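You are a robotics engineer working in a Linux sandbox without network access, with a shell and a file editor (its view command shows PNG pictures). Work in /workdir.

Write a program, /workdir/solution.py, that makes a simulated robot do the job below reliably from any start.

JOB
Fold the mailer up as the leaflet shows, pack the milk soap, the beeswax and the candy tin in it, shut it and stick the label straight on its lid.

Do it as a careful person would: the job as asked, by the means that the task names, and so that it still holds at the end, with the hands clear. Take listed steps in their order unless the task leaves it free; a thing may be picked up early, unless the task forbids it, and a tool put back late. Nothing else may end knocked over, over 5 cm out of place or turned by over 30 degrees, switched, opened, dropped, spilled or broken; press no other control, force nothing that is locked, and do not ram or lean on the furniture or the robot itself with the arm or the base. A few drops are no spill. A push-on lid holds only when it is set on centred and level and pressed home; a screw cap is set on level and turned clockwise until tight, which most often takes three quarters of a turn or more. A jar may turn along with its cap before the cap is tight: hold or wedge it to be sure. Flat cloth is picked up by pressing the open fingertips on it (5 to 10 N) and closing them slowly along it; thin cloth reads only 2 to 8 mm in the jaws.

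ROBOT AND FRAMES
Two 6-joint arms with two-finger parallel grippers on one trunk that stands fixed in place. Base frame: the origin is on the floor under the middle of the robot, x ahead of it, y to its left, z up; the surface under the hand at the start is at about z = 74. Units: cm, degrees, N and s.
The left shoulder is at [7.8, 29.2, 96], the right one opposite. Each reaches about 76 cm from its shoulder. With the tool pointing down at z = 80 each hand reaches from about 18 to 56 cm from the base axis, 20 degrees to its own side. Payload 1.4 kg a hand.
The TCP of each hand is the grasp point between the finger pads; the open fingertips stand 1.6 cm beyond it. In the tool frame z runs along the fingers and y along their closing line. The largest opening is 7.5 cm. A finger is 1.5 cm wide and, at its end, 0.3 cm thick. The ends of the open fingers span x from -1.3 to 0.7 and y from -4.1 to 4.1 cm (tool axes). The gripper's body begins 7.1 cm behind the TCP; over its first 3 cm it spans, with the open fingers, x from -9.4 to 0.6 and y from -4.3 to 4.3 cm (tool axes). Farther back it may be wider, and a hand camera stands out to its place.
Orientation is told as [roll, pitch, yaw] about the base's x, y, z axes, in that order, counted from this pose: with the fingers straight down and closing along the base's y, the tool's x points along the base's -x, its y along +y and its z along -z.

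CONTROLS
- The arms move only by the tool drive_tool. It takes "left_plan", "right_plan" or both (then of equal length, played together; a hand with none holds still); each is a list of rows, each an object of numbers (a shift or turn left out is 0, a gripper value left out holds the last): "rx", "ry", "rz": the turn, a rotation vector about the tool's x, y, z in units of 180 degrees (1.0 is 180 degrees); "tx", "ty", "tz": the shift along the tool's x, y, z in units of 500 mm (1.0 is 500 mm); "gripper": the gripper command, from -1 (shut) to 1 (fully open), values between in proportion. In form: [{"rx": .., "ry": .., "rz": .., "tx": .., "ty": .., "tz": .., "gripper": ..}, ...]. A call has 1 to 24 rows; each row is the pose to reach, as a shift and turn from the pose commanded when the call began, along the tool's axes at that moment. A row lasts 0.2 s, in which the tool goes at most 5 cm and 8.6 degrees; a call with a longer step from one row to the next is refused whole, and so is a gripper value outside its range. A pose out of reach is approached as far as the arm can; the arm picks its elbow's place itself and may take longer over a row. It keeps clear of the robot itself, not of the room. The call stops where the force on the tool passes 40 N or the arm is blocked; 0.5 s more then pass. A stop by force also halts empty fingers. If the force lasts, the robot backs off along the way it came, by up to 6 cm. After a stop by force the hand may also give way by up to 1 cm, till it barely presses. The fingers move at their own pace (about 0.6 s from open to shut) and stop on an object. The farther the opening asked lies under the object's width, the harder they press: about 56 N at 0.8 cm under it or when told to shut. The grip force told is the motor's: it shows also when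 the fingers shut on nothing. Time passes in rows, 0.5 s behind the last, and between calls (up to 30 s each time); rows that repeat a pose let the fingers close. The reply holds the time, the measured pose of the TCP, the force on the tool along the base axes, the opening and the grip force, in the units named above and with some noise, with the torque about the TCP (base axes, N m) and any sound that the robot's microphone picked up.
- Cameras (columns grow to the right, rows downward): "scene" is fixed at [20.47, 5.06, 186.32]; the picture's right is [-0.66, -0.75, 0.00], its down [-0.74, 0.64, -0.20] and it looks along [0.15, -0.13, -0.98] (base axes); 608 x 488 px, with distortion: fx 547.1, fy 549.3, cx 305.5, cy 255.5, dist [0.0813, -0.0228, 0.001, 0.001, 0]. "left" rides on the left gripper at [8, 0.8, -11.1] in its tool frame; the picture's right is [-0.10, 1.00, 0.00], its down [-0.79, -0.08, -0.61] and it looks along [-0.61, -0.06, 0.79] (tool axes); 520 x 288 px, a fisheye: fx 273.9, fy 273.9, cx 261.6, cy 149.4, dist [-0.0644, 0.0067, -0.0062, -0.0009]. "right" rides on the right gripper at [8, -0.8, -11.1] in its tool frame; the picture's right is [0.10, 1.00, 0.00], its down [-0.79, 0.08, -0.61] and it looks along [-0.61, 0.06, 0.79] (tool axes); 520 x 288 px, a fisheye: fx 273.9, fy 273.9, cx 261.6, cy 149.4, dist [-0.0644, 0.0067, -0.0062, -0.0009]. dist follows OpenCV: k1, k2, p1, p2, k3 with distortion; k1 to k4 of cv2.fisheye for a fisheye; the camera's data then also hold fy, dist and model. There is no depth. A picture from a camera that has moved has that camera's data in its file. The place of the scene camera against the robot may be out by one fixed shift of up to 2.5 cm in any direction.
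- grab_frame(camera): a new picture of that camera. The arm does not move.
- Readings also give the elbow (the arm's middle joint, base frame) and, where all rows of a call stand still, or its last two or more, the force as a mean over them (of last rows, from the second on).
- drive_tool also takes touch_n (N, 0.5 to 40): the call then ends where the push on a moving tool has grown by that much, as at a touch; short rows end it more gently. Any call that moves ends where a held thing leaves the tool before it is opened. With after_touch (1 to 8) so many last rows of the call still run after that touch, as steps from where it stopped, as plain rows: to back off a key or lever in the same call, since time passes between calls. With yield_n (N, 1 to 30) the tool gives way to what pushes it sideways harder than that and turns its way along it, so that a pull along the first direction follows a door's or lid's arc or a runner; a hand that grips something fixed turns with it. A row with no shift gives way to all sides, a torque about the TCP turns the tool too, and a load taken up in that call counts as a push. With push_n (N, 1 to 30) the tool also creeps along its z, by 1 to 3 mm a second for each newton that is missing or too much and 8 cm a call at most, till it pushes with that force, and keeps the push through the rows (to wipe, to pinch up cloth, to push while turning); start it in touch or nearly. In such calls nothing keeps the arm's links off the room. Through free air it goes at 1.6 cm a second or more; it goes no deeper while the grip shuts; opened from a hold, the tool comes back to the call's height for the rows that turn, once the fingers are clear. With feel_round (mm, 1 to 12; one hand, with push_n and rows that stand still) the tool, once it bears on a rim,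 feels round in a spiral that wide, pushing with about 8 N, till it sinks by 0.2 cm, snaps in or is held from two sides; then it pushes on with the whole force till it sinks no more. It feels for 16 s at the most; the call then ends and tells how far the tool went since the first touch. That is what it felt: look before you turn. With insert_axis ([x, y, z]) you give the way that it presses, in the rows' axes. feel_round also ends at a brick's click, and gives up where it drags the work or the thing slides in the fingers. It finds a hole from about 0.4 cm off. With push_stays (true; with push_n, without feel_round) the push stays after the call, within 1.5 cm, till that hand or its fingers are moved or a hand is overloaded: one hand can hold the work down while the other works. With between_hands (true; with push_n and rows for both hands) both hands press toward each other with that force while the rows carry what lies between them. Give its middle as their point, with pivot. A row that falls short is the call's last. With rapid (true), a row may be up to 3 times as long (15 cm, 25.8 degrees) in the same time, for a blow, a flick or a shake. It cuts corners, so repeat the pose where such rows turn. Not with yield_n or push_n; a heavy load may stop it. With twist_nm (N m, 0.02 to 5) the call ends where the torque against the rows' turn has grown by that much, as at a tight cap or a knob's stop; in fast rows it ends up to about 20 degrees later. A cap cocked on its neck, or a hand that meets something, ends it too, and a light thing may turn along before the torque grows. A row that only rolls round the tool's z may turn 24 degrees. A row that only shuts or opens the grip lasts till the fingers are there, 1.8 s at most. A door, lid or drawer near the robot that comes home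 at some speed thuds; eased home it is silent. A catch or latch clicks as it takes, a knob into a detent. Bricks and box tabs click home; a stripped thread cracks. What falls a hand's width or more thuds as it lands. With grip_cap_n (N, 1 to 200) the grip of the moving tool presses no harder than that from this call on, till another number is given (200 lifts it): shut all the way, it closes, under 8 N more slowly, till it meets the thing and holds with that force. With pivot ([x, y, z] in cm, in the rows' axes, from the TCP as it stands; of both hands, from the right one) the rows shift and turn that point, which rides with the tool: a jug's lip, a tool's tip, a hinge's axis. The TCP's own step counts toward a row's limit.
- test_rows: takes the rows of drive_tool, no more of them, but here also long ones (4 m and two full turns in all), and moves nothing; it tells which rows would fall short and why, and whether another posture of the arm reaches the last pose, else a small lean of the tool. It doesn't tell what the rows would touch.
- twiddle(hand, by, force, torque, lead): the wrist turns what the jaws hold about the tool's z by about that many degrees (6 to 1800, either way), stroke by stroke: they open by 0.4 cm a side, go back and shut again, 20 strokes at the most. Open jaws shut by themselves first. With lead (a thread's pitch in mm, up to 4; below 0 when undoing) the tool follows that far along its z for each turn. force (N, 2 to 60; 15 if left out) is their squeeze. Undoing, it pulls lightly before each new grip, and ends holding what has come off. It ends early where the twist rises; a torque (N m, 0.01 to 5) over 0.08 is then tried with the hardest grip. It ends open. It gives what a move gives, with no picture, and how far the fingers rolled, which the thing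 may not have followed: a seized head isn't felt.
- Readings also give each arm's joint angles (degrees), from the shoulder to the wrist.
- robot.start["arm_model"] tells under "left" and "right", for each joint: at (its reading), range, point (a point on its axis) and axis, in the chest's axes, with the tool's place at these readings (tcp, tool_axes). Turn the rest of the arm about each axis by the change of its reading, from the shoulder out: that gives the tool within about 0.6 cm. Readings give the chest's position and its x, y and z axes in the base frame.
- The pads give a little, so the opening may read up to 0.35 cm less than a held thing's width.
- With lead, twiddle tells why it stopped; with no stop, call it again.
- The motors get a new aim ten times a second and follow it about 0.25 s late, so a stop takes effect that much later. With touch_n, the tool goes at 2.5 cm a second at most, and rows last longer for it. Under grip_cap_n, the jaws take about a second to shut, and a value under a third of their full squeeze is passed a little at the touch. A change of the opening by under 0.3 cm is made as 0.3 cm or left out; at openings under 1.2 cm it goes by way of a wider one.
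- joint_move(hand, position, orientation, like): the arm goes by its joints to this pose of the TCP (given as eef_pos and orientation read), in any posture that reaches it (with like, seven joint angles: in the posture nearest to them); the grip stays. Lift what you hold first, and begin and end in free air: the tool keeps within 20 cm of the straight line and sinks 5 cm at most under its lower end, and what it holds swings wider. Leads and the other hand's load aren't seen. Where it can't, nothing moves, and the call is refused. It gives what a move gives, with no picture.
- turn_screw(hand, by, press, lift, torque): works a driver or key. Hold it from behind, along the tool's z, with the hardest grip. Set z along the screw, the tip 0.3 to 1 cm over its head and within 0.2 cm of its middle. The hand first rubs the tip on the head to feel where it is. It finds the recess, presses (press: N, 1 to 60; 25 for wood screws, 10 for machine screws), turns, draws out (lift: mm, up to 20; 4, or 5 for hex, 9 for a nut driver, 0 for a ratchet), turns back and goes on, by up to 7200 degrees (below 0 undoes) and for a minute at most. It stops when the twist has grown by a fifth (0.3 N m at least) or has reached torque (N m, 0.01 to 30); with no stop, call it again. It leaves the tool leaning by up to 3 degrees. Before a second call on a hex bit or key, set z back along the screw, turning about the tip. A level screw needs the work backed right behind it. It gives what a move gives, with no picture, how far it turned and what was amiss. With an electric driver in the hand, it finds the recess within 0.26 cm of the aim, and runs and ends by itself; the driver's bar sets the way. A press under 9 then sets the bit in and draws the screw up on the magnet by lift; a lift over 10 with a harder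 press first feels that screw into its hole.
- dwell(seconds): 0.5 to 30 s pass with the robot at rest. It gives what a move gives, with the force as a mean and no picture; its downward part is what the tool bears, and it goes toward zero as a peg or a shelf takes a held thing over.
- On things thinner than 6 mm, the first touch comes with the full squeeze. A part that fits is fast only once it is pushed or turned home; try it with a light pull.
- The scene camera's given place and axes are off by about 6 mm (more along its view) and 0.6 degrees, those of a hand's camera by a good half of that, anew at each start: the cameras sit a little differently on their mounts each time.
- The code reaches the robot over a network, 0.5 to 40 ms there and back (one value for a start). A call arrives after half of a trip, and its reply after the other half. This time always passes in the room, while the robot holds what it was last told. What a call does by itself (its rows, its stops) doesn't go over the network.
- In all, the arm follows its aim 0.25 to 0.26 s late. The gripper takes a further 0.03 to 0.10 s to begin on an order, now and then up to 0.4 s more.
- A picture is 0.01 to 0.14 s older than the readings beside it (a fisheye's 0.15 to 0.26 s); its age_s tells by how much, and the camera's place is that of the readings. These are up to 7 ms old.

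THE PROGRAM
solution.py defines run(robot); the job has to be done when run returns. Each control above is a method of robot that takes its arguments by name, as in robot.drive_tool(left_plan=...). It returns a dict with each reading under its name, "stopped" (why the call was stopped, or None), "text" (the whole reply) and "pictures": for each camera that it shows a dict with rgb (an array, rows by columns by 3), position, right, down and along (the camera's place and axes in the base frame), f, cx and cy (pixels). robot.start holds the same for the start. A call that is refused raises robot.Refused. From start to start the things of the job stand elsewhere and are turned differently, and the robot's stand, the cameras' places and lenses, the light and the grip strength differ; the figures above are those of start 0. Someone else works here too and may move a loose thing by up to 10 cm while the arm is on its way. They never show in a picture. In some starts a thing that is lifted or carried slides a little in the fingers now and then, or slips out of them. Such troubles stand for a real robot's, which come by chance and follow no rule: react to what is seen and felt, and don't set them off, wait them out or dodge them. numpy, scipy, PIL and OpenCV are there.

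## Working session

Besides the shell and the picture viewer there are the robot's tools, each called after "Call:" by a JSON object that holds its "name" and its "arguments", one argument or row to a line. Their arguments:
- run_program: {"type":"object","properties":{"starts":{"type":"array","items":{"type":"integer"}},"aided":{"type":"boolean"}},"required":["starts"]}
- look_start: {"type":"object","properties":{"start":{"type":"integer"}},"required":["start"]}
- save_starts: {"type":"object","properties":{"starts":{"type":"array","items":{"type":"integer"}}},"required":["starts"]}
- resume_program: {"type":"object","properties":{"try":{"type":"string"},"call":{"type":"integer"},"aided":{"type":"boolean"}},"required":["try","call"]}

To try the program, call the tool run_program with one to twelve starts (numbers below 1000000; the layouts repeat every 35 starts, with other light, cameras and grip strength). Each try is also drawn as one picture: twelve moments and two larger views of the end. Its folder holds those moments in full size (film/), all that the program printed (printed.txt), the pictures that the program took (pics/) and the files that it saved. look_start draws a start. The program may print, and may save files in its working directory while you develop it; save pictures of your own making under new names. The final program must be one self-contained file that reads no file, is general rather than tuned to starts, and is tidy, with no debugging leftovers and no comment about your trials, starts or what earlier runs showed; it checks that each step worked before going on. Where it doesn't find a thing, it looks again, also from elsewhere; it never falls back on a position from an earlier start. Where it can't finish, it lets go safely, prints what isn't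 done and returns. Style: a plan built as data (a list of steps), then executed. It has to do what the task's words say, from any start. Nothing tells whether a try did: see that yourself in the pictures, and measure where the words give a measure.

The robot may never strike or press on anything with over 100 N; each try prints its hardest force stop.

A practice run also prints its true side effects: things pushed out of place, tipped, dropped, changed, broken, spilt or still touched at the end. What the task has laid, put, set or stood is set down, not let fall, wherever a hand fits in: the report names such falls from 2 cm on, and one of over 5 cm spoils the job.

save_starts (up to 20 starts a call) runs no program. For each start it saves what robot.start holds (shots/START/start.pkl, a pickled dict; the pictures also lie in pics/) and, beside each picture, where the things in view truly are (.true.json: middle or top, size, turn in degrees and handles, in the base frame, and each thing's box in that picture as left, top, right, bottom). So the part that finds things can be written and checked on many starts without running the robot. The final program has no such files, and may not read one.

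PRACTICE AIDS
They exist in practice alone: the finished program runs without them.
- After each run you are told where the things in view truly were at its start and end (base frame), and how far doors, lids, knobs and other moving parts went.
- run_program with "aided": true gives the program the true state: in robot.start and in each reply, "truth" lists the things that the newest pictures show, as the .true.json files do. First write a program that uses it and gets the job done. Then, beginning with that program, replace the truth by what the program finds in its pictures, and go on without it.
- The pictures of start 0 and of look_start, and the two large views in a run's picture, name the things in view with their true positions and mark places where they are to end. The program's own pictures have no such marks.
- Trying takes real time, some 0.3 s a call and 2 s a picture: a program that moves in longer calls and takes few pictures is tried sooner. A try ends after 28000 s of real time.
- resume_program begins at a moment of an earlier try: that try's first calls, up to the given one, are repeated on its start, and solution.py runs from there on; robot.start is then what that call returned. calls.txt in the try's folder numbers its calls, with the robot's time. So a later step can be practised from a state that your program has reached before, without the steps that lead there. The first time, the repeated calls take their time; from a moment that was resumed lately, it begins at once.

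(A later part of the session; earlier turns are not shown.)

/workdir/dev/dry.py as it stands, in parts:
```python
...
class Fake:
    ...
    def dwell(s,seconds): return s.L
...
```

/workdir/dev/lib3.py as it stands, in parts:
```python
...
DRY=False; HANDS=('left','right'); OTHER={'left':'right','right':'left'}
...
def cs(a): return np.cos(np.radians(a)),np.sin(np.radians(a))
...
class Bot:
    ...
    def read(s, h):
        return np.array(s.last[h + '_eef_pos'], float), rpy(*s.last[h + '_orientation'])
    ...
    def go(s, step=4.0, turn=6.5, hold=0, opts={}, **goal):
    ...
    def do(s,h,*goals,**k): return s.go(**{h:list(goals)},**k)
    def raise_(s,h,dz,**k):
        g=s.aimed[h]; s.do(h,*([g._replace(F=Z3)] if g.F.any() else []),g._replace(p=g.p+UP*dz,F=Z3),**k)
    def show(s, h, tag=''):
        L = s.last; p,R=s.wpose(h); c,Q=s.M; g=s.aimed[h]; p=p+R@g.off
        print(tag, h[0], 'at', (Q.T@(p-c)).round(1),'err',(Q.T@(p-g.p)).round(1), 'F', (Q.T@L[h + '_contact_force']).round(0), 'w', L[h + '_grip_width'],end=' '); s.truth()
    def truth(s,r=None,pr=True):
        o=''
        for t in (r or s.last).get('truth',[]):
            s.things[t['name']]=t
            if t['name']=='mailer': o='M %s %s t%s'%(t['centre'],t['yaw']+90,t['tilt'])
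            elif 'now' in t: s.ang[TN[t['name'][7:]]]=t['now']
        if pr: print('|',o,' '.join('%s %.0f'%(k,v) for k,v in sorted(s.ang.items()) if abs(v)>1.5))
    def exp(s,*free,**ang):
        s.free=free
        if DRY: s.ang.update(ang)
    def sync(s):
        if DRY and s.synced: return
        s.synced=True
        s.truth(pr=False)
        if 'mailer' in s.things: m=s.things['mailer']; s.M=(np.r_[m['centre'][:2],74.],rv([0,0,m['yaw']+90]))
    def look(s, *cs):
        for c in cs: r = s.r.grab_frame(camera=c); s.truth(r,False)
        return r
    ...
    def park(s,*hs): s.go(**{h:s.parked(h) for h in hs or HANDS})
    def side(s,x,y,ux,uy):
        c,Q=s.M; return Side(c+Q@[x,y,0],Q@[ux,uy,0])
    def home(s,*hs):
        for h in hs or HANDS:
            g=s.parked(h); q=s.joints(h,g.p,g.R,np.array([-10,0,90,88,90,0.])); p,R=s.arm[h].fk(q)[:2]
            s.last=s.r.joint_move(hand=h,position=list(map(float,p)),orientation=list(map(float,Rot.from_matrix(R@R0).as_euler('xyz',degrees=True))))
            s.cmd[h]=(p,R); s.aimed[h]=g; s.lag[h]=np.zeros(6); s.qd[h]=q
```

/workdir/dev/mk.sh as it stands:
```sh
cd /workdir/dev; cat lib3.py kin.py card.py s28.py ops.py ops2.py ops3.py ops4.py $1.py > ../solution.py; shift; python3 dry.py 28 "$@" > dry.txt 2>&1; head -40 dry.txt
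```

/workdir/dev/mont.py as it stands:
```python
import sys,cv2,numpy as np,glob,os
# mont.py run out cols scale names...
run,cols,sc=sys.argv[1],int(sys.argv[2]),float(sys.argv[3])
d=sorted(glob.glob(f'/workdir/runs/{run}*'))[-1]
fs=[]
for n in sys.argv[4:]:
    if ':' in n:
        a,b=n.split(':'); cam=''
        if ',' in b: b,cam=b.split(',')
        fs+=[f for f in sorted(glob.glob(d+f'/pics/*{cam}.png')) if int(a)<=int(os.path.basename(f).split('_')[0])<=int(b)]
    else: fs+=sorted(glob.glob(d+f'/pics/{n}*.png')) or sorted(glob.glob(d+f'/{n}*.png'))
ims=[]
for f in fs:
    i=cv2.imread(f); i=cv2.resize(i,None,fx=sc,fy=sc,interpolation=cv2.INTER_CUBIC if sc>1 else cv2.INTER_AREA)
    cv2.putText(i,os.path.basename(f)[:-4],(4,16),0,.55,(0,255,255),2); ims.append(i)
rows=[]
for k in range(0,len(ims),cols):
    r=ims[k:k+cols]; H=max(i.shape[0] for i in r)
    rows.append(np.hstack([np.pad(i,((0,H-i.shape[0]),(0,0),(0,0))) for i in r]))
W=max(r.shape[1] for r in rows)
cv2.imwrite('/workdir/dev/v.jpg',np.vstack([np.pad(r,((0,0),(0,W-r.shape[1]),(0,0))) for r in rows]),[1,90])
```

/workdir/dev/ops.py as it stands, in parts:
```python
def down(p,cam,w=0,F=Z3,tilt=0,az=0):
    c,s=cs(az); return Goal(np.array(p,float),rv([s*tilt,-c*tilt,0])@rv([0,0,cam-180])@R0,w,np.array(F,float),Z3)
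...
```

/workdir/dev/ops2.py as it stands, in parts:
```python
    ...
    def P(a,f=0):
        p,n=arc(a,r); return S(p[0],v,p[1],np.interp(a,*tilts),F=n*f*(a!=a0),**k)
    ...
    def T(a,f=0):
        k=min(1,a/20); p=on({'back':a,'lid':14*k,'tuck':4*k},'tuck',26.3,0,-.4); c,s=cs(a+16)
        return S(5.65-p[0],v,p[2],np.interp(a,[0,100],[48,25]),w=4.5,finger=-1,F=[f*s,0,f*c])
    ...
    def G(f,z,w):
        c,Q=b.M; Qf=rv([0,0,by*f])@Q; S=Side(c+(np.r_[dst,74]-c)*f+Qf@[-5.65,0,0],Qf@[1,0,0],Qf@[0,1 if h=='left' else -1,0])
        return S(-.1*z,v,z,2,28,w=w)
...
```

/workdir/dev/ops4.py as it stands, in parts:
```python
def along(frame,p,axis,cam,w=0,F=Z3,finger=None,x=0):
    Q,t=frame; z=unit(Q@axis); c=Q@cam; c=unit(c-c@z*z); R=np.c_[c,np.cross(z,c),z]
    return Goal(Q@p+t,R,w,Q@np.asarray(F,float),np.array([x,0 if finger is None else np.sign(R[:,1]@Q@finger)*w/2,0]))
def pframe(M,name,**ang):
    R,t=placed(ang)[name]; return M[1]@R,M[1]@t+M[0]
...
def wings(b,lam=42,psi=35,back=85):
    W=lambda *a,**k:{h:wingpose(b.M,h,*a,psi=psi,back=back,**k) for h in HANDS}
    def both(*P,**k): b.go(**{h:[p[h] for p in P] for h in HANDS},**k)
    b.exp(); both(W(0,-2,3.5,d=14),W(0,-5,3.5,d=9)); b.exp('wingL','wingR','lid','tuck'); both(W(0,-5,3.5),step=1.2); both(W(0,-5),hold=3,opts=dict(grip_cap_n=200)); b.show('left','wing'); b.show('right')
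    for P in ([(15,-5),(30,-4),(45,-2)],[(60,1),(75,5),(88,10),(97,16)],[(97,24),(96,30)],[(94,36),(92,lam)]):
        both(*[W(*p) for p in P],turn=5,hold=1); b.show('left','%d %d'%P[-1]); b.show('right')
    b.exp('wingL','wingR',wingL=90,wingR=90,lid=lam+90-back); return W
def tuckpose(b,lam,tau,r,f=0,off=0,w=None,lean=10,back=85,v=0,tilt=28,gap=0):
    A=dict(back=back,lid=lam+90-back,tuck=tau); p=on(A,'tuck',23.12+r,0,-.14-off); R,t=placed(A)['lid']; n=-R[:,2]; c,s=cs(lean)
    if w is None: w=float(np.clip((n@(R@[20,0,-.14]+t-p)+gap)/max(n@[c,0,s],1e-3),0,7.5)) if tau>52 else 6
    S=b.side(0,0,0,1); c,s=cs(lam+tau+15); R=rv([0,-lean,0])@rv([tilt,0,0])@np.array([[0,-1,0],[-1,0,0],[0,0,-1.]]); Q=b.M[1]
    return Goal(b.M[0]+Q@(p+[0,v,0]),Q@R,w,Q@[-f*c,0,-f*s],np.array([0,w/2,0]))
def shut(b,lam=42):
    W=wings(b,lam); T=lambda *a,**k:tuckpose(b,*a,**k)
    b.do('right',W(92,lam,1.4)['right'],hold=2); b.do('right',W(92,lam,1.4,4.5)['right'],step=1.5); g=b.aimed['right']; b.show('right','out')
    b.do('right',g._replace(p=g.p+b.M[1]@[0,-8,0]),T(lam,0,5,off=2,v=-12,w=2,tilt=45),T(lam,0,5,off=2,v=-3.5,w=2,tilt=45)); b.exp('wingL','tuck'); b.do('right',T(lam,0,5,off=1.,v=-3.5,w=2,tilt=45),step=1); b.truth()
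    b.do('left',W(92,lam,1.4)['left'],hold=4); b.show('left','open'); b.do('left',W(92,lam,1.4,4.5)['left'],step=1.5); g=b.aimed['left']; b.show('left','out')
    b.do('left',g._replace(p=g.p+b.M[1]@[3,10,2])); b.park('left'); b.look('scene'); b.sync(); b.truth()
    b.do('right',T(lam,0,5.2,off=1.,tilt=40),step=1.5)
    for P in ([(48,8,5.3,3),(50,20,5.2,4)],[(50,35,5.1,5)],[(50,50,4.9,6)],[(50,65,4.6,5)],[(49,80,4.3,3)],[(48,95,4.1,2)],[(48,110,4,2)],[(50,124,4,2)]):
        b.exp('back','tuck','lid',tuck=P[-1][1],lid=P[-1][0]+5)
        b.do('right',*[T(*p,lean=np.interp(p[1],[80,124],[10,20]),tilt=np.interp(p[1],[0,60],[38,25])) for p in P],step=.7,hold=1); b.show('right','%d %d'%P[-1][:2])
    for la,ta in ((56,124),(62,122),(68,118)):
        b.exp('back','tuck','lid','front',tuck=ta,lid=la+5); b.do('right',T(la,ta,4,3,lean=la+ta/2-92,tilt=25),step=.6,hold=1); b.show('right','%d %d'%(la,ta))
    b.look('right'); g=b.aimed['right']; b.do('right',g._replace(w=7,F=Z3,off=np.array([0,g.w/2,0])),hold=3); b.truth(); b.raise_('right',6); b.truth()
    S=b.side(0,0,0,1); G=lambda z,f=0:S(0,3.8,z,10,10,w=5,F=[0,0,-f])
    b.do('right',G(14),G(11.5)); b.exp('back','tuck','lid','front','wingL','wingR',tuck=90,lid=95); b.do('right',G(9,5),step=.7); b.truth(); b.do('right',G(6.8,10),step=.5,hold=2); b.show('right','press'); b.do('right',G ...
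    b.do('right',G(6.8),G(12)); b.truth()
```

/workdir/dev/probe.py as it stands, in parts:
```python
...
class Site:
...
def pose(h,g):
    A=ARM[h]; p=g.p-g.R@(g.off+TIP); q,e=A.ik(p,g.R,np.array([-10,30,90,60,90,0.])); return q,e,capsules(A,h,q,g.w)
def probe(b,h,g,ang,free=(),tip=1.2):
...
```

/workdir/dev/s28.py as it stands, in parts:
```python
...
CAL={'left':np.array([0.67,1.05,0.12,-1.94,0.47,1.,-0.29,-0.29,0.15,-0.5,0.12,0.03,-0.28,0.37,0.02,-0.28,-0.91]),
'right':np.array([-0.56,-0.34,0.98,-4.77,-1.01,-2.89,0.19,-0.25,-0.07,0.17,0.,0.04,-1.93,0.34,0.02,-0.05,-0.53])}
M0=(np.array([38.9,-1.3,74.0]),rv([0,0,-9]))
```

View /workdir/runs/040_start28/film.png

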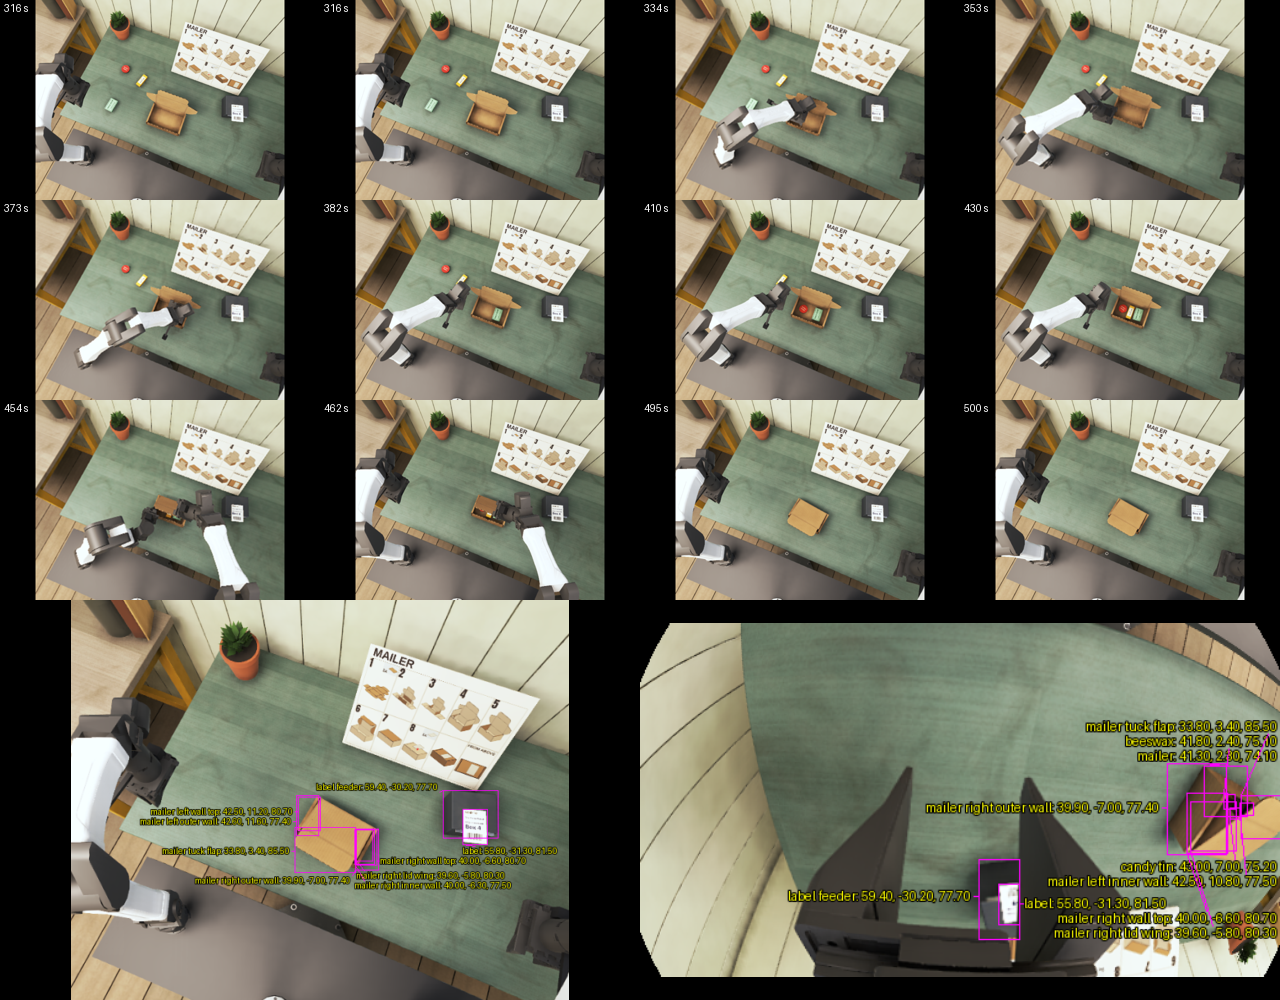

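```bash
cd /workdir/dev
cat >> ops4.py <<'E'
def tuckgrip(M,h,lam,tau,psi=80,br=1,w=0,out=0,r=3.3,y=6.2,back=90):
    sg=1 if h=='left' else -1; c,s=cs(psi); ax=np.array([-c,-sg*s,0])
    return along(pframe(M,'tuck',back=back,lid=lam+90-back,tuck=tau),np.array([23.12+r,sg*y,0])-ax*out,ax,br*np.array([s,-sg*c,0]),w)
E
cat > t5.py <<'E'
from probe import *
exec(open('ops4.py').read())
BOX=dict(front=90,back=90,wingL=89,wingR=89,**{k+n:90 for k in ('fe','be','out','top','in') for n in 'LR'})
res=[]
for site in [(44,2,0),(44,10,0),(40,6,0),(44,2,-20),(44,2,-40),(48,6,-20)]:
  b=Site(*site)
  for psi in (60,75,90,105):
    for br in (1,-1):
      for l0,l1 in ((38,35),(52,35),(68,45)):
        o=[];Q=[]
        for f in (0,.35,.7,1):
            lam=l0+(l1-l0)*f; tau=103*f; g=tuckgrip(b.M,'right',lam,tau,psi,br); o+=probe(b,'right',g,dict(BOX,lid=lam,tuck=tau),('tuck',)); Q.append(pose('right',g)[0].round().astype(int))
        o=sorted(o); res.append((o[0][0],site,psi,br,l0,l1,[x for x in o if 'wing' not in x[1] and 'lid' not in x[1]][:2],Q[0],Q[-1]))
for r in sorted(res,key=lambda r:-r[6][0][0])[:22]: print(*r)
E
time python3 t5.py
```

```text
-5.3 (44, 10, 0) 90 1 68 45 [(-5.3, 'margin'), (0.1, 'margin')] [ 24  61 121 -88  24 112] [ 23  51 120 -81  23  32]
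-10.8 (40, 6, 0) 90 1 52 35 [(-10.8, 'margin'), (-6.2, 'margin')] [ 20  53 133 -88  20 118] [ 19  46 130 -86  19  42]
-10.9 (44, 2, 0) 90 1 52 35 [(-10.9, 'margin'), (0.3, 'margin')] [ 12  54 126 -88  12 118] [ 11  48 123 -81  11  42]
-11.8 (44, 2, 0) 90 1 68 45 [(-11.8, 'margin'), (-6.1, 'margin')] [ 12  59 127 -88  12 111] [ 12  49 126 -85  12  32]
-13.5 (44, 10, 0) 90 1 52 35 [(-13.5, 'margin'), (1.4, 'margin')] [ 23  56 120 -86  23 118] [ 22  50 117 -77  22  42]
-16.0 (48, 6, -20) 90 1 52 35 [(-16.0, 'margin'), (-6.4, 'margin')] [ 23  54 132 -88  43 118] [ 21  46 130 -86  41  42]
-22.9 (40, 6, 0) 90 1 68 45 [(-22.9, 'margin'), (-15.5, 'margin')] [ 21  59 134 -88  21 112] [ 20  47 134 -88  20  32]
-23.5 (44, 10, 0) 105 1 68 45 [(-23.5, 'margin'), (-0.5, 'slant>feR')] [ 24  74 102 -88  10 118] [ 24  41 109 -20  20  -5]
-25.8 (48, 6, -20) 90 1 68 45 [(-25.8, 'margin'), (-17.0, 'margin')] [ 25  59 132 -88  45 112] [ 23  48 132 -88  43  32]
-30.3 (48, 6, -20) 105 1 68 45 [(-30.3, 'margin'), (-0.5, 'slant>feR')] [ 22  67 118 -88  29 118] [ 22  36 125 -50  36  15]
-30.7 (40, 6, 0) 90 1 38 35 [(-30.7, 'margin'), (-0.4, 'margin')] [ 19  50 130 -88  19 118] [ 19  46 130 -86  19  42]
-31.0 (44, 2, 0) 90 1 38 35 [(-31.0, 'margin'), (1.3, 'margin')] [ 11  52 122 -83  11 118] [ 11  48 123 -81  11  42]
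-31.4 (44, 2, -20) 90 1 38 35 [(-31.4, 'margin'), (-18.5, 'margin')] [ 17  48 142 -88  35 118] [ 17  42 143 -88  37  42]
-31.8 (48, 6, -20) 90 1 38 35 [(-31.8, 'margin'), (0.0, 'margin')] [ 21  51 129 -88  41 118] [ 21  46 130 -86  41  42]
-32.3 (44, 10, 0) 90 1 38 35 [(-32.3, 'margin'), (2.3, 'margin')] [ 22  54 116 -80  22 118] [ 22  50 117 -77  22  42]
-33.8 (44, 2, -20) 90 1 52 35 [(-33.8, 'margin'), (-26.7, 'margin')] [ 19  53 145 -88  38 118] [ 17  42 143 -88  37  42]
-38.5 (48, 6, -20) 105 1 52 35 [(-38.5, 'margin'), (-1.7, 'margin')] [ 21  67 117 -88  28 118] [ 20  37 121 -47  32  25]
-41.6 (40, 6, 0) 105 1 68 45 [(-41.6, 'margin'), (-3.2, 'table')] [ 21  73 118 -88   7 118] [ 21  33 122 -20  18 -11]
-42.7 (44, 10, 0) 75 1 38 35 [(-42.7, 'margin'), (-15.9, 'margin')] [ 24  38 126 -53  35 118] [ 23  60 123 -88  35  59]
-42.7 (44, 10, 0) 75 1 52 35 [(-42.7, 'margin'), (-23.7, 'margin')] [ 25  43 132 -69  38 115] [ 23  60 123 -88  35  59]
-44.9 (44, 10, 0) 105 1 52 35 [(-44.9, 'margin'), (-2.3, 'margin')] [ 23  76  97 -88  11 118] [ 23  43 102 -13  17   2]
-53.5 (44, 2, -20) 90 1 68 45 [(-53.5, 'margin'), (-40.5, 'margin')] [ 21  59 147 -88  41 112] [ 19  45 146 -88  39  32]
real	0m12.885s
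user	0m12.897s
sys	0m0.084s
```

```bash
cd /workdir/dev; python3 - <<'E'
s=open('ops4.py').read()
a=s.index("def shut("); z=s.index("def tuckgrip")
s=s[:a]+'''def stoppose(M,p,f=0,az=35,el=25):
    c,s=cs(az); ce,se=cs(el); return along((M[1],M[0]),np.array(p,float),[c*ce,-s*ce,-se],[-s,-c,0],F=[0,0,-f])
def shut(b,lam=40):
    W=wings(b,lam,back=89); T=lambda *a,**k:tuckpose(b,*a,back=90,**k); both=lambda P,**k:b.go(**P,**k)
    both(W(92,lam,1.4),hold=2); both(W(92,lam,1.4,4.5),step=1.5); b.truth(); b.sync(); P=lambda *a,**k:stoppose(b.M,*a,**k)
    g=b.aimed['right']; b.exp(); b.go(left=P([-10,12,9]),right=g._replace(p=g.p+b.M[1]@[0,-9,2])); b.exp('wingL','front','topL','inL','outL','feL')
    b.do('left',P([-6.5,8.6,8.2]),P([-4.3,7.2,7.5]),P([-3.6,6.9,6.4]),P([-3.6,6.9,6.4],12),step=.6); b.show('left','stop'); b.look('left','scene')
    b.exp(); b.do('right',T(38,0,5,off=2.5,v=-12,w=3,tilt=45),T(38,0,5.2,off=2,tilt=42,w=3)); b.exp('tuck')
    for Q in ([(42,0,5.1,1),(46,8,5.1,2)],[(46,22,5,3)],[(46,36,4.9,3)],[(46,50,4.8,3)],[(46,65,4.6,3)],[(46,80,4.4,3)],[(46,95,4.2,2)],[(46,112,4,2)]):
        b.exp('back','tuck','lid',tuck=Q[-1][1],lid=Q[-1][0])
        b.do('right',*[T(*p,lean=np.interp(p[1],[80,124],[10,20]),tilt=np.interp(p[1],[0,60],[40,25])) for p in Q],step=.7,hold=1); b.show('right','%d %d'%Q[-1][:2])
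    b.show('left'); b.exp('wingL','front','topL','inL','outL','feL'); b.do('left',P([-3.6,6.9,6.4]),P([-4.6,7.6,7.3]),P([-6.5,9.8,8.2]),P([-10,14,10]),step=1); b.truth()
    for la,ta in ((49,124),(56,124),(62,122),(68,118)):
        b.exp('back','tuck','lid','front',tuck=ta,lid=la); b.do('right',T(la,ta,4,2,lean=max(20,la+ta/2-92),tilt=25),step=.6,hold=1); b.show('right','%d %d'%(la,ta))
    b.look('right'); g=b.aimed['right']; b.do('right',g._replace(w=6.5,F=Z3,off=np.array([0,g.w/2+.5,0])),hold=3); b.truth(); b.raise_('right',6); b.truth(); b.park('left'); b.sync()
    S=b.side(0,0,0,1); G=lambda z,f=0:S(0,3.8,z,10,10,w=5,F=[0,0,-f])
    b.do('right',G(14),G(11.5)); b.exp('back','tuck','lid','front','wingL','wingR',tuck=90,lid=90); b.do('right',G(9,2),step=.7); b.truth(); b.do('right',G(6.8,6),step=.5,hold=2); b.show('right','press'); b.do('right',G(6.8,18),hold=10); b.show('right','press')
    b.do('right',G(6.8),G(12)); b.truth()
'''+s[z:]
open('ops4.py','w').write(s)
E
cat > e27.py <<'E'
def run(robot):
    b=Bot(robot,CAL,M0); b.home(); b.look('scene'); b.sync(); b.truth(); b.exp(front=90,back=89,**{k+n:90 for k in ('fe','be','out','top','in') for n in 'LR'})
    shut(b); b.park(); b.look('scene'); b.truth(); b.last=robot.dwell(seconds=3); b.truth()
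    for p,az,tilt in (([46,-34,93],16,0),([44,-35,88],16,25),([46,-36,83],16,45)):
        b.do('right',down(p,az+180,7.5,tilt=tilt,az=az),hold=2); b.look('right')
    b.park()
E
MD=43.7,2,1 sh mk.sh e27 14 19 26
```

```text
5 shut:357/wings:347/both:344 gap 0.4; j5-j5
6 shut:357/wings:347/both:344 gap 0.6; j5-j5
8 shut:358 r.back>tuck 0.3
10 shut:359 body -0.4; margin 0.1
11 shut:360 body 0.3; margin 1.9
21 shut:365/joints:44 UNREACHABLE left 0.5 [  5.75  24.22 175.12 -81.06  64.68  77.02]
21 shut:365 body 0.4; margin 0.0
22 shut:367 body 0.7
23 shut:367 body 0.7
24 shut:367 body 0.7
25 shut:367 body 0.7
26 shut:368 body 0.7
27 shut:368/raise_:90 body 0.7
35  margin 0.0
dry ok, unreachable rows 4 time 76.6 calls 38
```

View /workdir/dev/v.jpg

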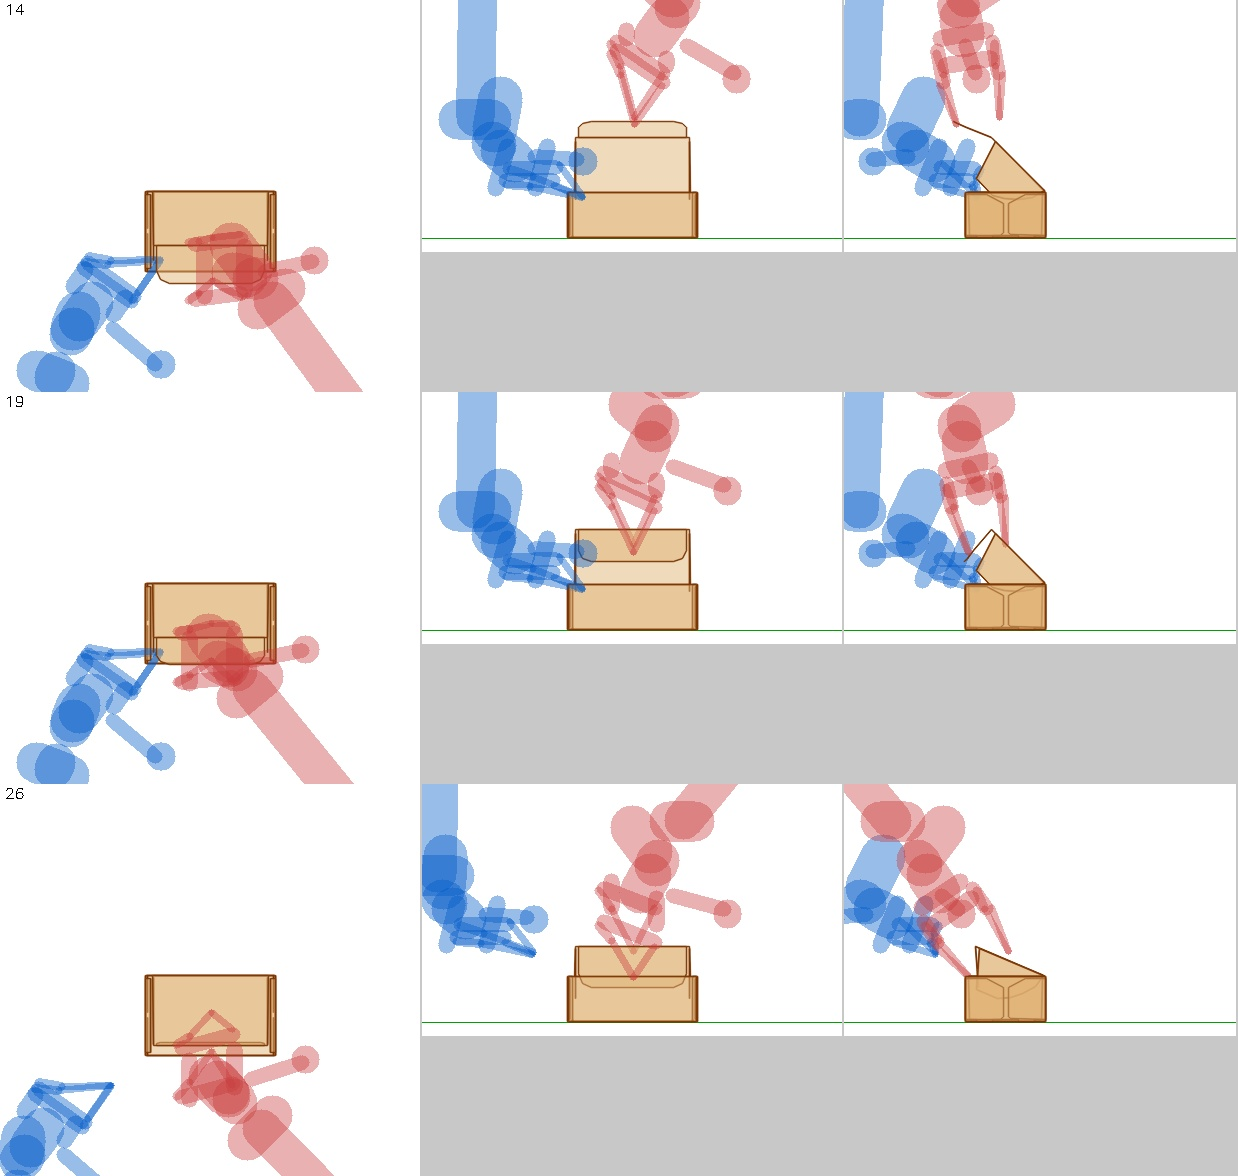

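```bash
cd /workdir/dev; python3 - <<'E'
s=open('ops4.py').read()
s=s.replace("left=P([-10,12,9])","left=P([-6,12.5,9.5],az=40)").replace("P([-6.5,8.6,8.2]),P([-4.3","P([-5.6,9,8.2]),P([-4.3").replace("P([-6.5,9.8,8.2]),P([-10,14,10])","P([-5.4,9.8,8.2]),P([-4,15,10],az=30,el=35)")
s=s.replace("(46,112,4,2)]):","(46,112,4,2)]):").replace("az=35,el=25","az=35,el=27")
open('ops4.py','w').write(s)
E
sed -i 's/\[46,-34,93\],16,0/[46,-34,93],16,10/' e27.py
MD=44.3,2,1 sh mk.sh e27
```

```text
5 shut:357/wings:347/both:344 gap 0.5; j5-j5
6 shut:357/wings:347/both:344 gap 0.7; j5-j5
8 shut:358 r.back>tuck 0.3
dry ok, unreachable rows 0 time 75.4 calls 38
```

Call:
{"name": "resume_program", "arguments": {
  "try": "040_start28",
  "call": 208,
  "aided": true
}}

```text
start 28: the program ran to its end; ended at 514 s after 49 calls; force stops 0; side effects: none; picture: runs/041_start28/film.png
truly, at the start (base frame, cm): mailer middle [38.9, -1.3, 74.1], turned -99.0 degrees; milk soap middle [42.3, 24.6, 75.0], turned -20.0 degrees; mailer inside top [39.3, -1.3, 74.3], turned -99.0 degrees; beeswax middle [56.7, 21.8, 74.8], turned -180.0 degrees; candy tin middle [59.3, 37.0, 74.9], turned -98.0 degrees; label middle [55.8, -31.3, 81.5], turned -74.0 degrees; mailer right inner wall middle [35.9, -20.8, 74.1], turned to 0.0 degrees (shut 90.0, open 0.0); mailer right wall top middle [36.5, -17.3, 74.1], turned to 0.0 degrees (shut 90.0, open 0.0); mailer right outer wall middle [37.0, -13.7, 74.1], turned to -0.0 degrees (shut 90.0, open 0.0); label feeder middle [59.4, -30.2, 77.7], turned -74.0 degrees; mailer right front ear middle [28.5, -11.3, 74.1], turned to -0.0 degrees (shut 90.0, open 0.0); mailer right back ear middle [45.8, -14.0, 74.1],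 turned to 0.0 degrees (shut 90.0, open 0.0)
truly, at the end (base frame, cm): mailer middle [45.2, 2.2, 74.1], turned -92.0 degrees; milk soap middle [35.6, 35.0, 75.0], turned -4.0 degrees; mailer inside top [45.6, 2.2, 74.3], turned -92.0 degrees; beeswax middle [45.4, 1.9, 75.1], turned 178.0 degrees; candy tin middle [56.4, 37.5, 74.9], turned -68.0 degrees; label middle [55.8, -31.3, 81.5], turned -74.0 degrees; mailer left lid wing middle [48.3, 11.8, 85.7], turned to 51.0 degrees (shut 90.0, open 0.0); label feeder middle [59.4, -30.2, 77.7], turned -74.0 degrees; mailer left wall top middle [45.5, 11.2, 80.6], turned to 90.9 degrees (shut 90.0, open 0.0); mailer left outer wall middle [45.5, 11.6, 77.4], turned to 89.6 degrees (shut 90.0, open 0.0); mailer left inner wall middle [45.5, 10.9, 77.4], turned to 88.5 degrees (shut 90.0, open 0.0); mailer right lid wing middle [47.8, -7.6, 85.7], turned to 50.4 degrees (shut 90.0, open 0.0); mailer right wall top middle [44.9, -6.8, 80.7], turned to 88.5 degrees (shut 90.0, open 0.0); mailer right outer wall middle [44.9, -7.1, 77.4], turned to 89.6 degrees (shut 90.0, open 0.0); mailer right inner wall middle [44.9, -6.4, 77.5], turned to 90.8 degrees (shut 90.0, open 0.0)
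truly, parts that move: mailer right inner wall turns from 90 (shut) to 0 (open) degrees: 0 at the start, 0 to 103.7 on the way, 90.8 at the end; mailer right wall top turns from 90 (shut) to 0 (open) degrees: 0 at the start, 0 to 89 on the way, 88.5 at the end; mailer right outer wall turns from 90 (shut) to 0 (open) degrees: -0 at the start, -0 to 90.4 on the way, 89.6 at the end; mailer right front ear turns from 90 (shut) to 0 (open) degrees: -0 at the start, -0 to 89.5 on the way, 89.5 at the end; mailer right back ear turns from 90 (shut) to 0 (open) degrees: 0 at the start, 0 to 90 on the way, 89.5 at the end; mailer left lid wing turns from 90 (shut) to 0 (open) degrees: -1.5 at the start, -1.5 to 96 on the way, 51 at the end; mailer left wall top turns from 90 (shut) to 0 (open) degrees: 74.8 at the start, 74.8 to 91.9 on the way, 90.9 at the end; mailer left outer wall turns from 90 (shut) to 0 (open) degrees: 89.8 at the start, 89.6 to 90.4 on the way, 89.6 at the end
nR 91 lid 12 outL 90 outR 90 topL 92 topR 88 wingL 51 wingR 51
 l at [-3.9  7.2  6.1] err [-0.3  0.3 -0.3] F [-2.  1. 15.] w 0.0 | M [44.3, 2.4, 74.1] 0.0 t0 back 91 beL 90 beR 90 front 90 inL 88 inR 91 lid 12 outL 90 outR 90 topL 92 topR 88 wingL 51 wingR 51
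| M [44.4, 2.4, 74.1] 0.0 t0 back 91 beL 90 beR 90 front 90 inL 88 inR 91 lid 12 outL 90 outR 90 topL 91 topR 88 wingL 51 wingR 51
49 124 r at [-1.9  0.1 10.6] err [1.4 0.1 0.7] F [ 2.  2. -1.] w 4.0 | M [44.4, 2.4, 74.1] 0.0 t0 back 91 beL 90 beR 90 front 90 inL 88 inR 91 lid 12 outL 90 outR 90 topL 91 topR 88 wingL 51 wingR 51
56 124 r at [-2.2  0.1  9.7] err [1.4 0.1 0.9] F [ 1.  1. -1.] w 4.0 | M [44.4, 2.4, 74.1] 0.0 t0 back 91 beL 90 beR 90 front 90 inL 88 inR 91 lid 12 outL 90 outR 90 topL 91 topR 88 wingL 51 wingR 51
62 122 r at [-2.7  0.2  8.8] err [1.3 0.2 1. ] F [ 2.  1. -1.] w 4.31 | M [44.4, 2.4, 74.1] 0.0 t0 back 91 beL 90 beR 90 front 90 inL 88 inR 91 lid 12 outL 90 outR 90 topL 91 topR 88 wingL 51 wingR 51
68 118 r at [-3.   0.3  8.1] err [1.3 0.3 1.3] F [1. 1. 1.] w 4.31 | M [44.4, 2.4, 74.1] 0.0 t0 back 91 beL 90 beR 90 front 90 inL 88 inR 91 lid 12 outL 90 outR 90 topL 91 topR 88 wingL 51 wingR 51
| M [44.4, 2.4, 74.1] 0.0 t0 back 91 beL 90 beR 90 feL 90 feR 90 front 90 inL 88 inR 91 lid 12 outL 90 outR 90 topL 91 topR 88 wingL 51 wingR 51
| M [44.4, 2.4, 74.1] 0.0 t0 back 91 beL 90 beR 90 feL 90 feR 90 front 90 inL 88 inR 91 lid 12 outL 90 outR 90 topL 91 topR 88 wingL 51 wingR 51
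| M [45.1, 2.2, 74.1] -1.0 t0 back 89 beL 90 beR 90 feL 90 feR 90 front 90 inL 88 inR 91 lid 11 outL 90 outR 90 topL 91 topR 88 wingL 51 wingR 51
press r at [-4.3 -0.5  7. ] err [-0.5 -0.5  0.2] F [ 1.  1. 11.] w 4.96 | M [45.1, 2.2, 74.1] -1.0 t0 back 89 beL 90 beR 90 feL 90 feR 90 front 90 inL 88 inR 91 lid 12 outL 90 outR 90 topL 91 topR 88 wingL 51 wingR 51
press r at [-4.3 -0.7  6.9] err [-0.5 -0.7  0.1] F [ 1.  0. 22.] w 4.93 | M [45.1, 2.2, 74.1] -1.0 t0 back 89 beL 90 beR 90 feL 90 feR 90 front 90 inL 88 inR 91 lid 12 outL 90 outR 90 topL 91 topR 88 wingL 51 wingR 51
| M [45.2, 2.2, 74.2] -2.0 t0 back 89 beL 90 beR 90 feL 90 feR 90 front 90 inL 88 inR 91 lid 11 outL 90 outR 90 topL 91 topR 88 wingL 51 wingR 50
| M [45.2, 2.2, 74.1] -2.0 t0 back 89 beL 90 beR 90 feL 90 feR 90 front 90 inL 88 inR 91 lid 11 outL 90 outR 90 topL 91 topR 88 wingL 51 wingR 50
| M [45.2, 2.2, 74.1] -2.0 t0 back 89 beL 90 beR 90 feL 90 feR 90 front 90 inL 88 inR 91 lid 11 outL 90 outR 90 topL 91 topR 88 wingL 51 wingR 50
```

```bash
cd /workdir; cat runs/041_start28/printed.txt | sed -E 's/ (beL|beR|feL|feR|inL|inR|outL|outR|topL|topR) [0-9-]+//g' | cut -c1-200 | head -24; tail -n +206 runs/041_start28/calls.txt | head -20| tr '\n' ';'; ls runs/041_start28/pics | grep png | tr '\n' ' '; python3 dev/mont.py 041 3 1 0:999,right 0:999,left
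```

```text
| M [43.9, 2.3, 74.1] 0.0 t0
wing l at [ 6.5 12.  12.9] err [ 0.2 -0.1  0. ] F [-2.  0.  0.] w 0.22 | M [43.7, 2.4, 74.4] 0.0 t2
 r at [  6.4 -12.   12.9] err [ 0.1  0.1 -0. ] F [-3. -2.  1.] w 0.22 | M [43.7, 2.4, 74.4] 0.0 t2
45 -2 l at [ 3.3 10.8 13.1] err [ 0.  -0.1  0.1] F [1. 1. 1.] w 0.22 | M [44.0, 2.2, 74.2] 2.0 t0 wingL 43 wingR 46
 r at [  3.3 -11.   12.8] err [ 0.  -0.1 -0.2] F [ 3. -0. -1.] w 0.22 | M [44.0, 2.2, 74.2] 2.0 t0 wingL 43 wingR 46
97 16 l at [ 0.5  7.6 12. ] err [ 0.2 -0.1  0.4] F [0. 0. 1.] w 0.22 | M [44.3, 2.3, 74.3] 0.0 t1 lid 13 wingL 96 wingR 96
 r at [ 0.  -7.8 11.5] err [-0.3 -0.1 -0.1] F [ 0. -0.  2.] w 0.22 | M [44.3, 2.3, 74.3] 0.0 t1 lid 13 wingL 96 wingR 96
96 30 l at [-0.5  7.7 10.5] err [ 0.2 -0.1  0.4] F [ 0. -0.  2.] w 0.22 | M [44.5, 2.4, 74.3] -1.0 t2 lid 27 wingL 96 wingR 94
 r at [-1.  -7.8 10.1] err [-0.2  0.   0. ] F [ 1. -0.  2.] w 0.22 | M [44.5, 2.4, 74.3] -1.0 t2 lid 27 wingL 96 wingR 94
92 40 l at [-1.3  8.1  9.2] err [0.  0.1 0.3] F [0. 1. 2.] w 0.22 | M [44.4, 2.5, 74.3] 0.0 t1 lid 27 wingL 91 wingR 91
 r at [-1.3 -8.   8.9] err [-0.1  0.1 -0. ] F [ 0. -1.  4.] w 0.22 | M [44.4, 2.5, 74.3] 0.0 t1 lid 27 wingL 91 wingR 91
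| M [44.3, 2.5, 74.1] 0.0 t0 front 90 lid 27 wingL 51 wingR 51
stop l at [-3.9  7.2  6.1] err [-0.3  0.3 -0.3] F [-3.  2. 15.] w 0.0 | M [44.3, 2.4, 74.1] 0.0 t0 back 91 front 90 lid 16 wingL 51 wingR 51
46 8 r at [-7.3 -0.3 16.3] err [-1.  -0.3 -1.1] F [2. 1. 0.] w 6.02 | M [44.3, 2.4, 74.1] 0.0 t0 back 91 front 90 lid 12 wingL 51 wingR 51
46 22 r at [-7.8 -0.8 14.9] err [-0.9 -0.8 -1.4] F [-2. -2.  0.] w 6.02 | M [44.3, 2.4, 74.1] 0.0 t0 back 91 front 90 lid 12 wingL 51 wingR 51
46 36 r at [-7.5 -0.6 13.9] err [-0.4 -0.6 -1.2] F [-3. -2.  0.] w 6.02 | M [44.3, 2.4, 74.1] 0.0 t0 back 91 front 90 lid 12 wingL 51 wingR 51
46 50 r at [-6.8 -0.6 13. ] err [ 0.2 -0.6 -0.9] F [-2. -2. -0.] w 6.02 | M [44.3, 2.4, 74.1] 0.0 t0 back 91 front 90 lid 12 wingL 51 wingR 51
46 65 r at [-6.  -0.5 12. ] err [ 0.6 -0.5 -0.7] F [-2. -2. -0.] w 5.26 | M [44.3, 2.4, 74.1] 0.0 t0 back 91 front 90 lid 12 wingL 51 wingR 51
46 80 r at [-4.7 -0.1 11.5] err [ 1.2 -0.1 -0.3] F [-3. -1. -1.] w 5.57 | M [44.3, 2.4, 74.1] 0.0 t0 back 91 front 90 lid 12 wingL 51 wingR 51
46 95 r at [-3.9 -0.1 10.9] err [ 1.1 -0.1 -0.1] F [ 2.  2. -1.] w 5.26 | M [44.3, 2.4, 74.1] 0.0 t0 back 91 front 90 lid 12 wingL 51 wingR 51
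46 112 r at [-2.6 -0.  11. ] err [ 1.3 -0.   0.4] F [ 3.  1. -1.] w 4.4 | M [44.3, 2.4, 74.1] 0.0 t0 back 91 front 90 lid 12 wingL 51 wingR 51
 l at [-3.9  7.2  6.1] err [-0.3  0.3 -0.3] F [-2.  1. 15.] w 0.0 | M [44.3, 2.4, 74.1] 0.0 t0 back 91 front 90 lid 12 wingL 51 wingR 51
| M [44.4, 2.4, 74.1] 0.0 t0 back 91 front 90 lid 12 wingL 51 wingR 51
49 124 r at [-1.9  0.1 10.6] err [1.4 0.1 0.7] F [ 2.  2. -1.] w 4.0 | M [44.4, 2.4, 74.1] 0.0 t0 back 91 front 90 lid 12 wingL 51 wingR 51
206 429.1 s drive_tool;207 431.2 s drive_tool;208 431.2 s grab_frame;209 432.5 s joint_move;210 433.2 s joint_move;211 433.2 s grab_frame;212 437.6 s drive_tool;213 439.2 s drive_tool;214 440.9 s drive_tool;215 444.0 s drive_tool;216 447.6 s drive_tool;217 449.1 s drive_tool;218 450.6 s drive_tool;219 451.9 s drive_tool;220 453.1 s drive_tool;221 456.2 s drive_tool;222 460.1 s drive_tool;223 460.1 s grab_frame;224 460.1 s grab_frame;225 464.6 s drive_tool;253_scene.png 256_scene.png 269_left.png 270_scene.png 285_right.png 296_scene.png 299_right.png 301_right.png 303_right.png 
```

View /workdir/dev/v.jpg

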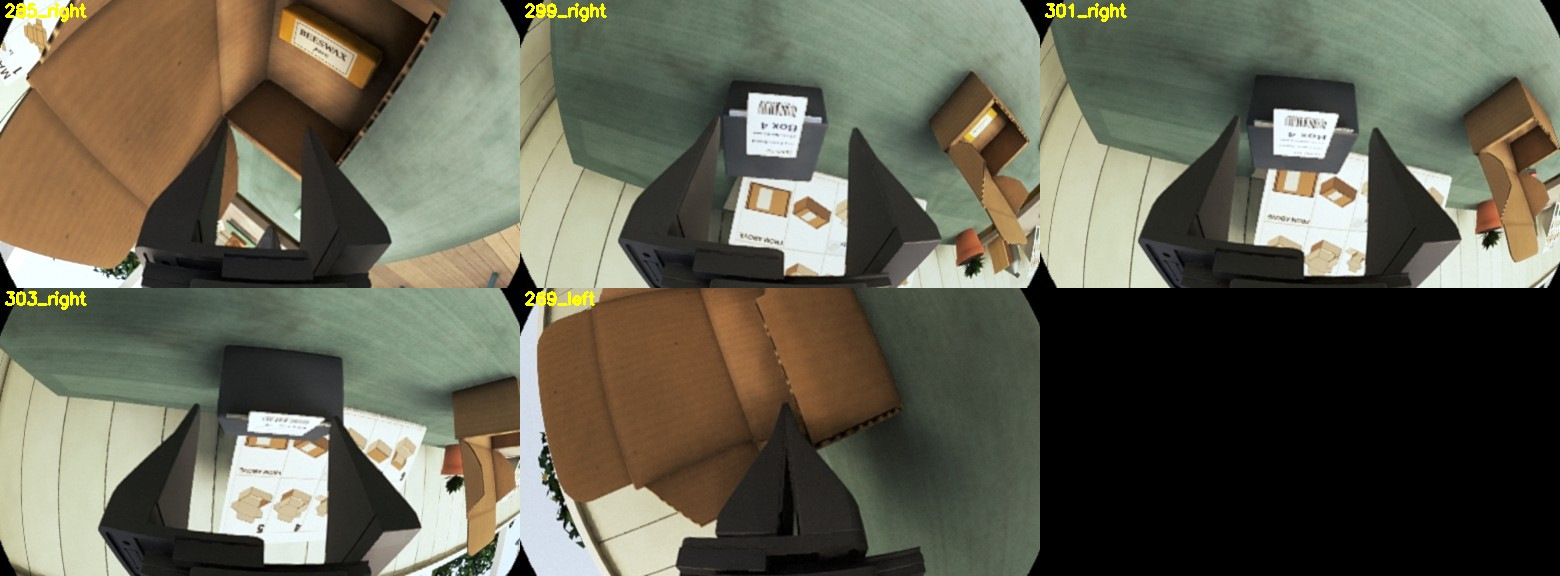

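```bash
cd /workdir/dev; python3 - <<'E'
s=open('ops4.py').read()
a=s.index("    both(W(92,lam,1.4),hold=2)"); z=s.index("    for Q in ([(42,0,5.1,1)")
s=s[:a]+'''    b.do('right',W(92,lam,1.4)['right'],hold=2); b.do('right',W(92,lam,1.4,4.5)['right'],step=1.5); g=b.aimed['right']; b.show('right','out'); b.sync(); P=lambda *a,**k:stoppose(b.M,*a,**k)
    b.do('right',g._replace(p=g.p+b.M[1]@[0,-8,0]),T(lam,0,5,off=2,v=-12,w=2,tilt=45),T(lam,0,5,off=2,v=-2,w=2,tilt=45)); b.exp('wingL','tuck'); b.do('right',T(lam,0,5,off=.5,v=-2,w=2,tilt=45),step=1); b.show('right','over')
    b.do('left',W(92,lam,1.4)['left'],hold=2); b.do('left',W(92,lam,1.4,4.5)['left'],step=1.5); b.show('left','out')
    b.exp('tuck'); b.do('left',P([-6,12.5,9.5],az=40)); b.exp('tuck','wingL','front','topL','inL','outL','feL')
    b.do('left',P([-5.6,9,8.2]),P([-4.3,7.2,7.5]),P([-3.5,6.9,6.4]),P([-3.5,6.9,6.4],12),step=.6); b.show('left','stop'); b.look('left','scene')
    if b.ang['wingL']<80 and not DRY: raise SystemExit
'''+s[z:]
s=s.replace("def shut(b,lam=40)","def shut(b,lam=42)")
open('ops4.py','w').write(s)
E
python3 - <<'E'
s=open('/workdir/dev/e27.py').read()
s=s[:s.index("    for p,az,tilt")]
open('/workdir/dev/e27.py','w').write(s)
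E
MD=44.3,2,1 sh mk.sh e27
```

```text
5 shut:357/wings:347/both:344 gap 0.5; j5-j5
6 shut:357/wings:347/both:344 gap 0.7; j5-j5
8 shut:358 r.back>tuck 0.3
dry ok, unreachable rows 0 time 71.3 calls 37
```

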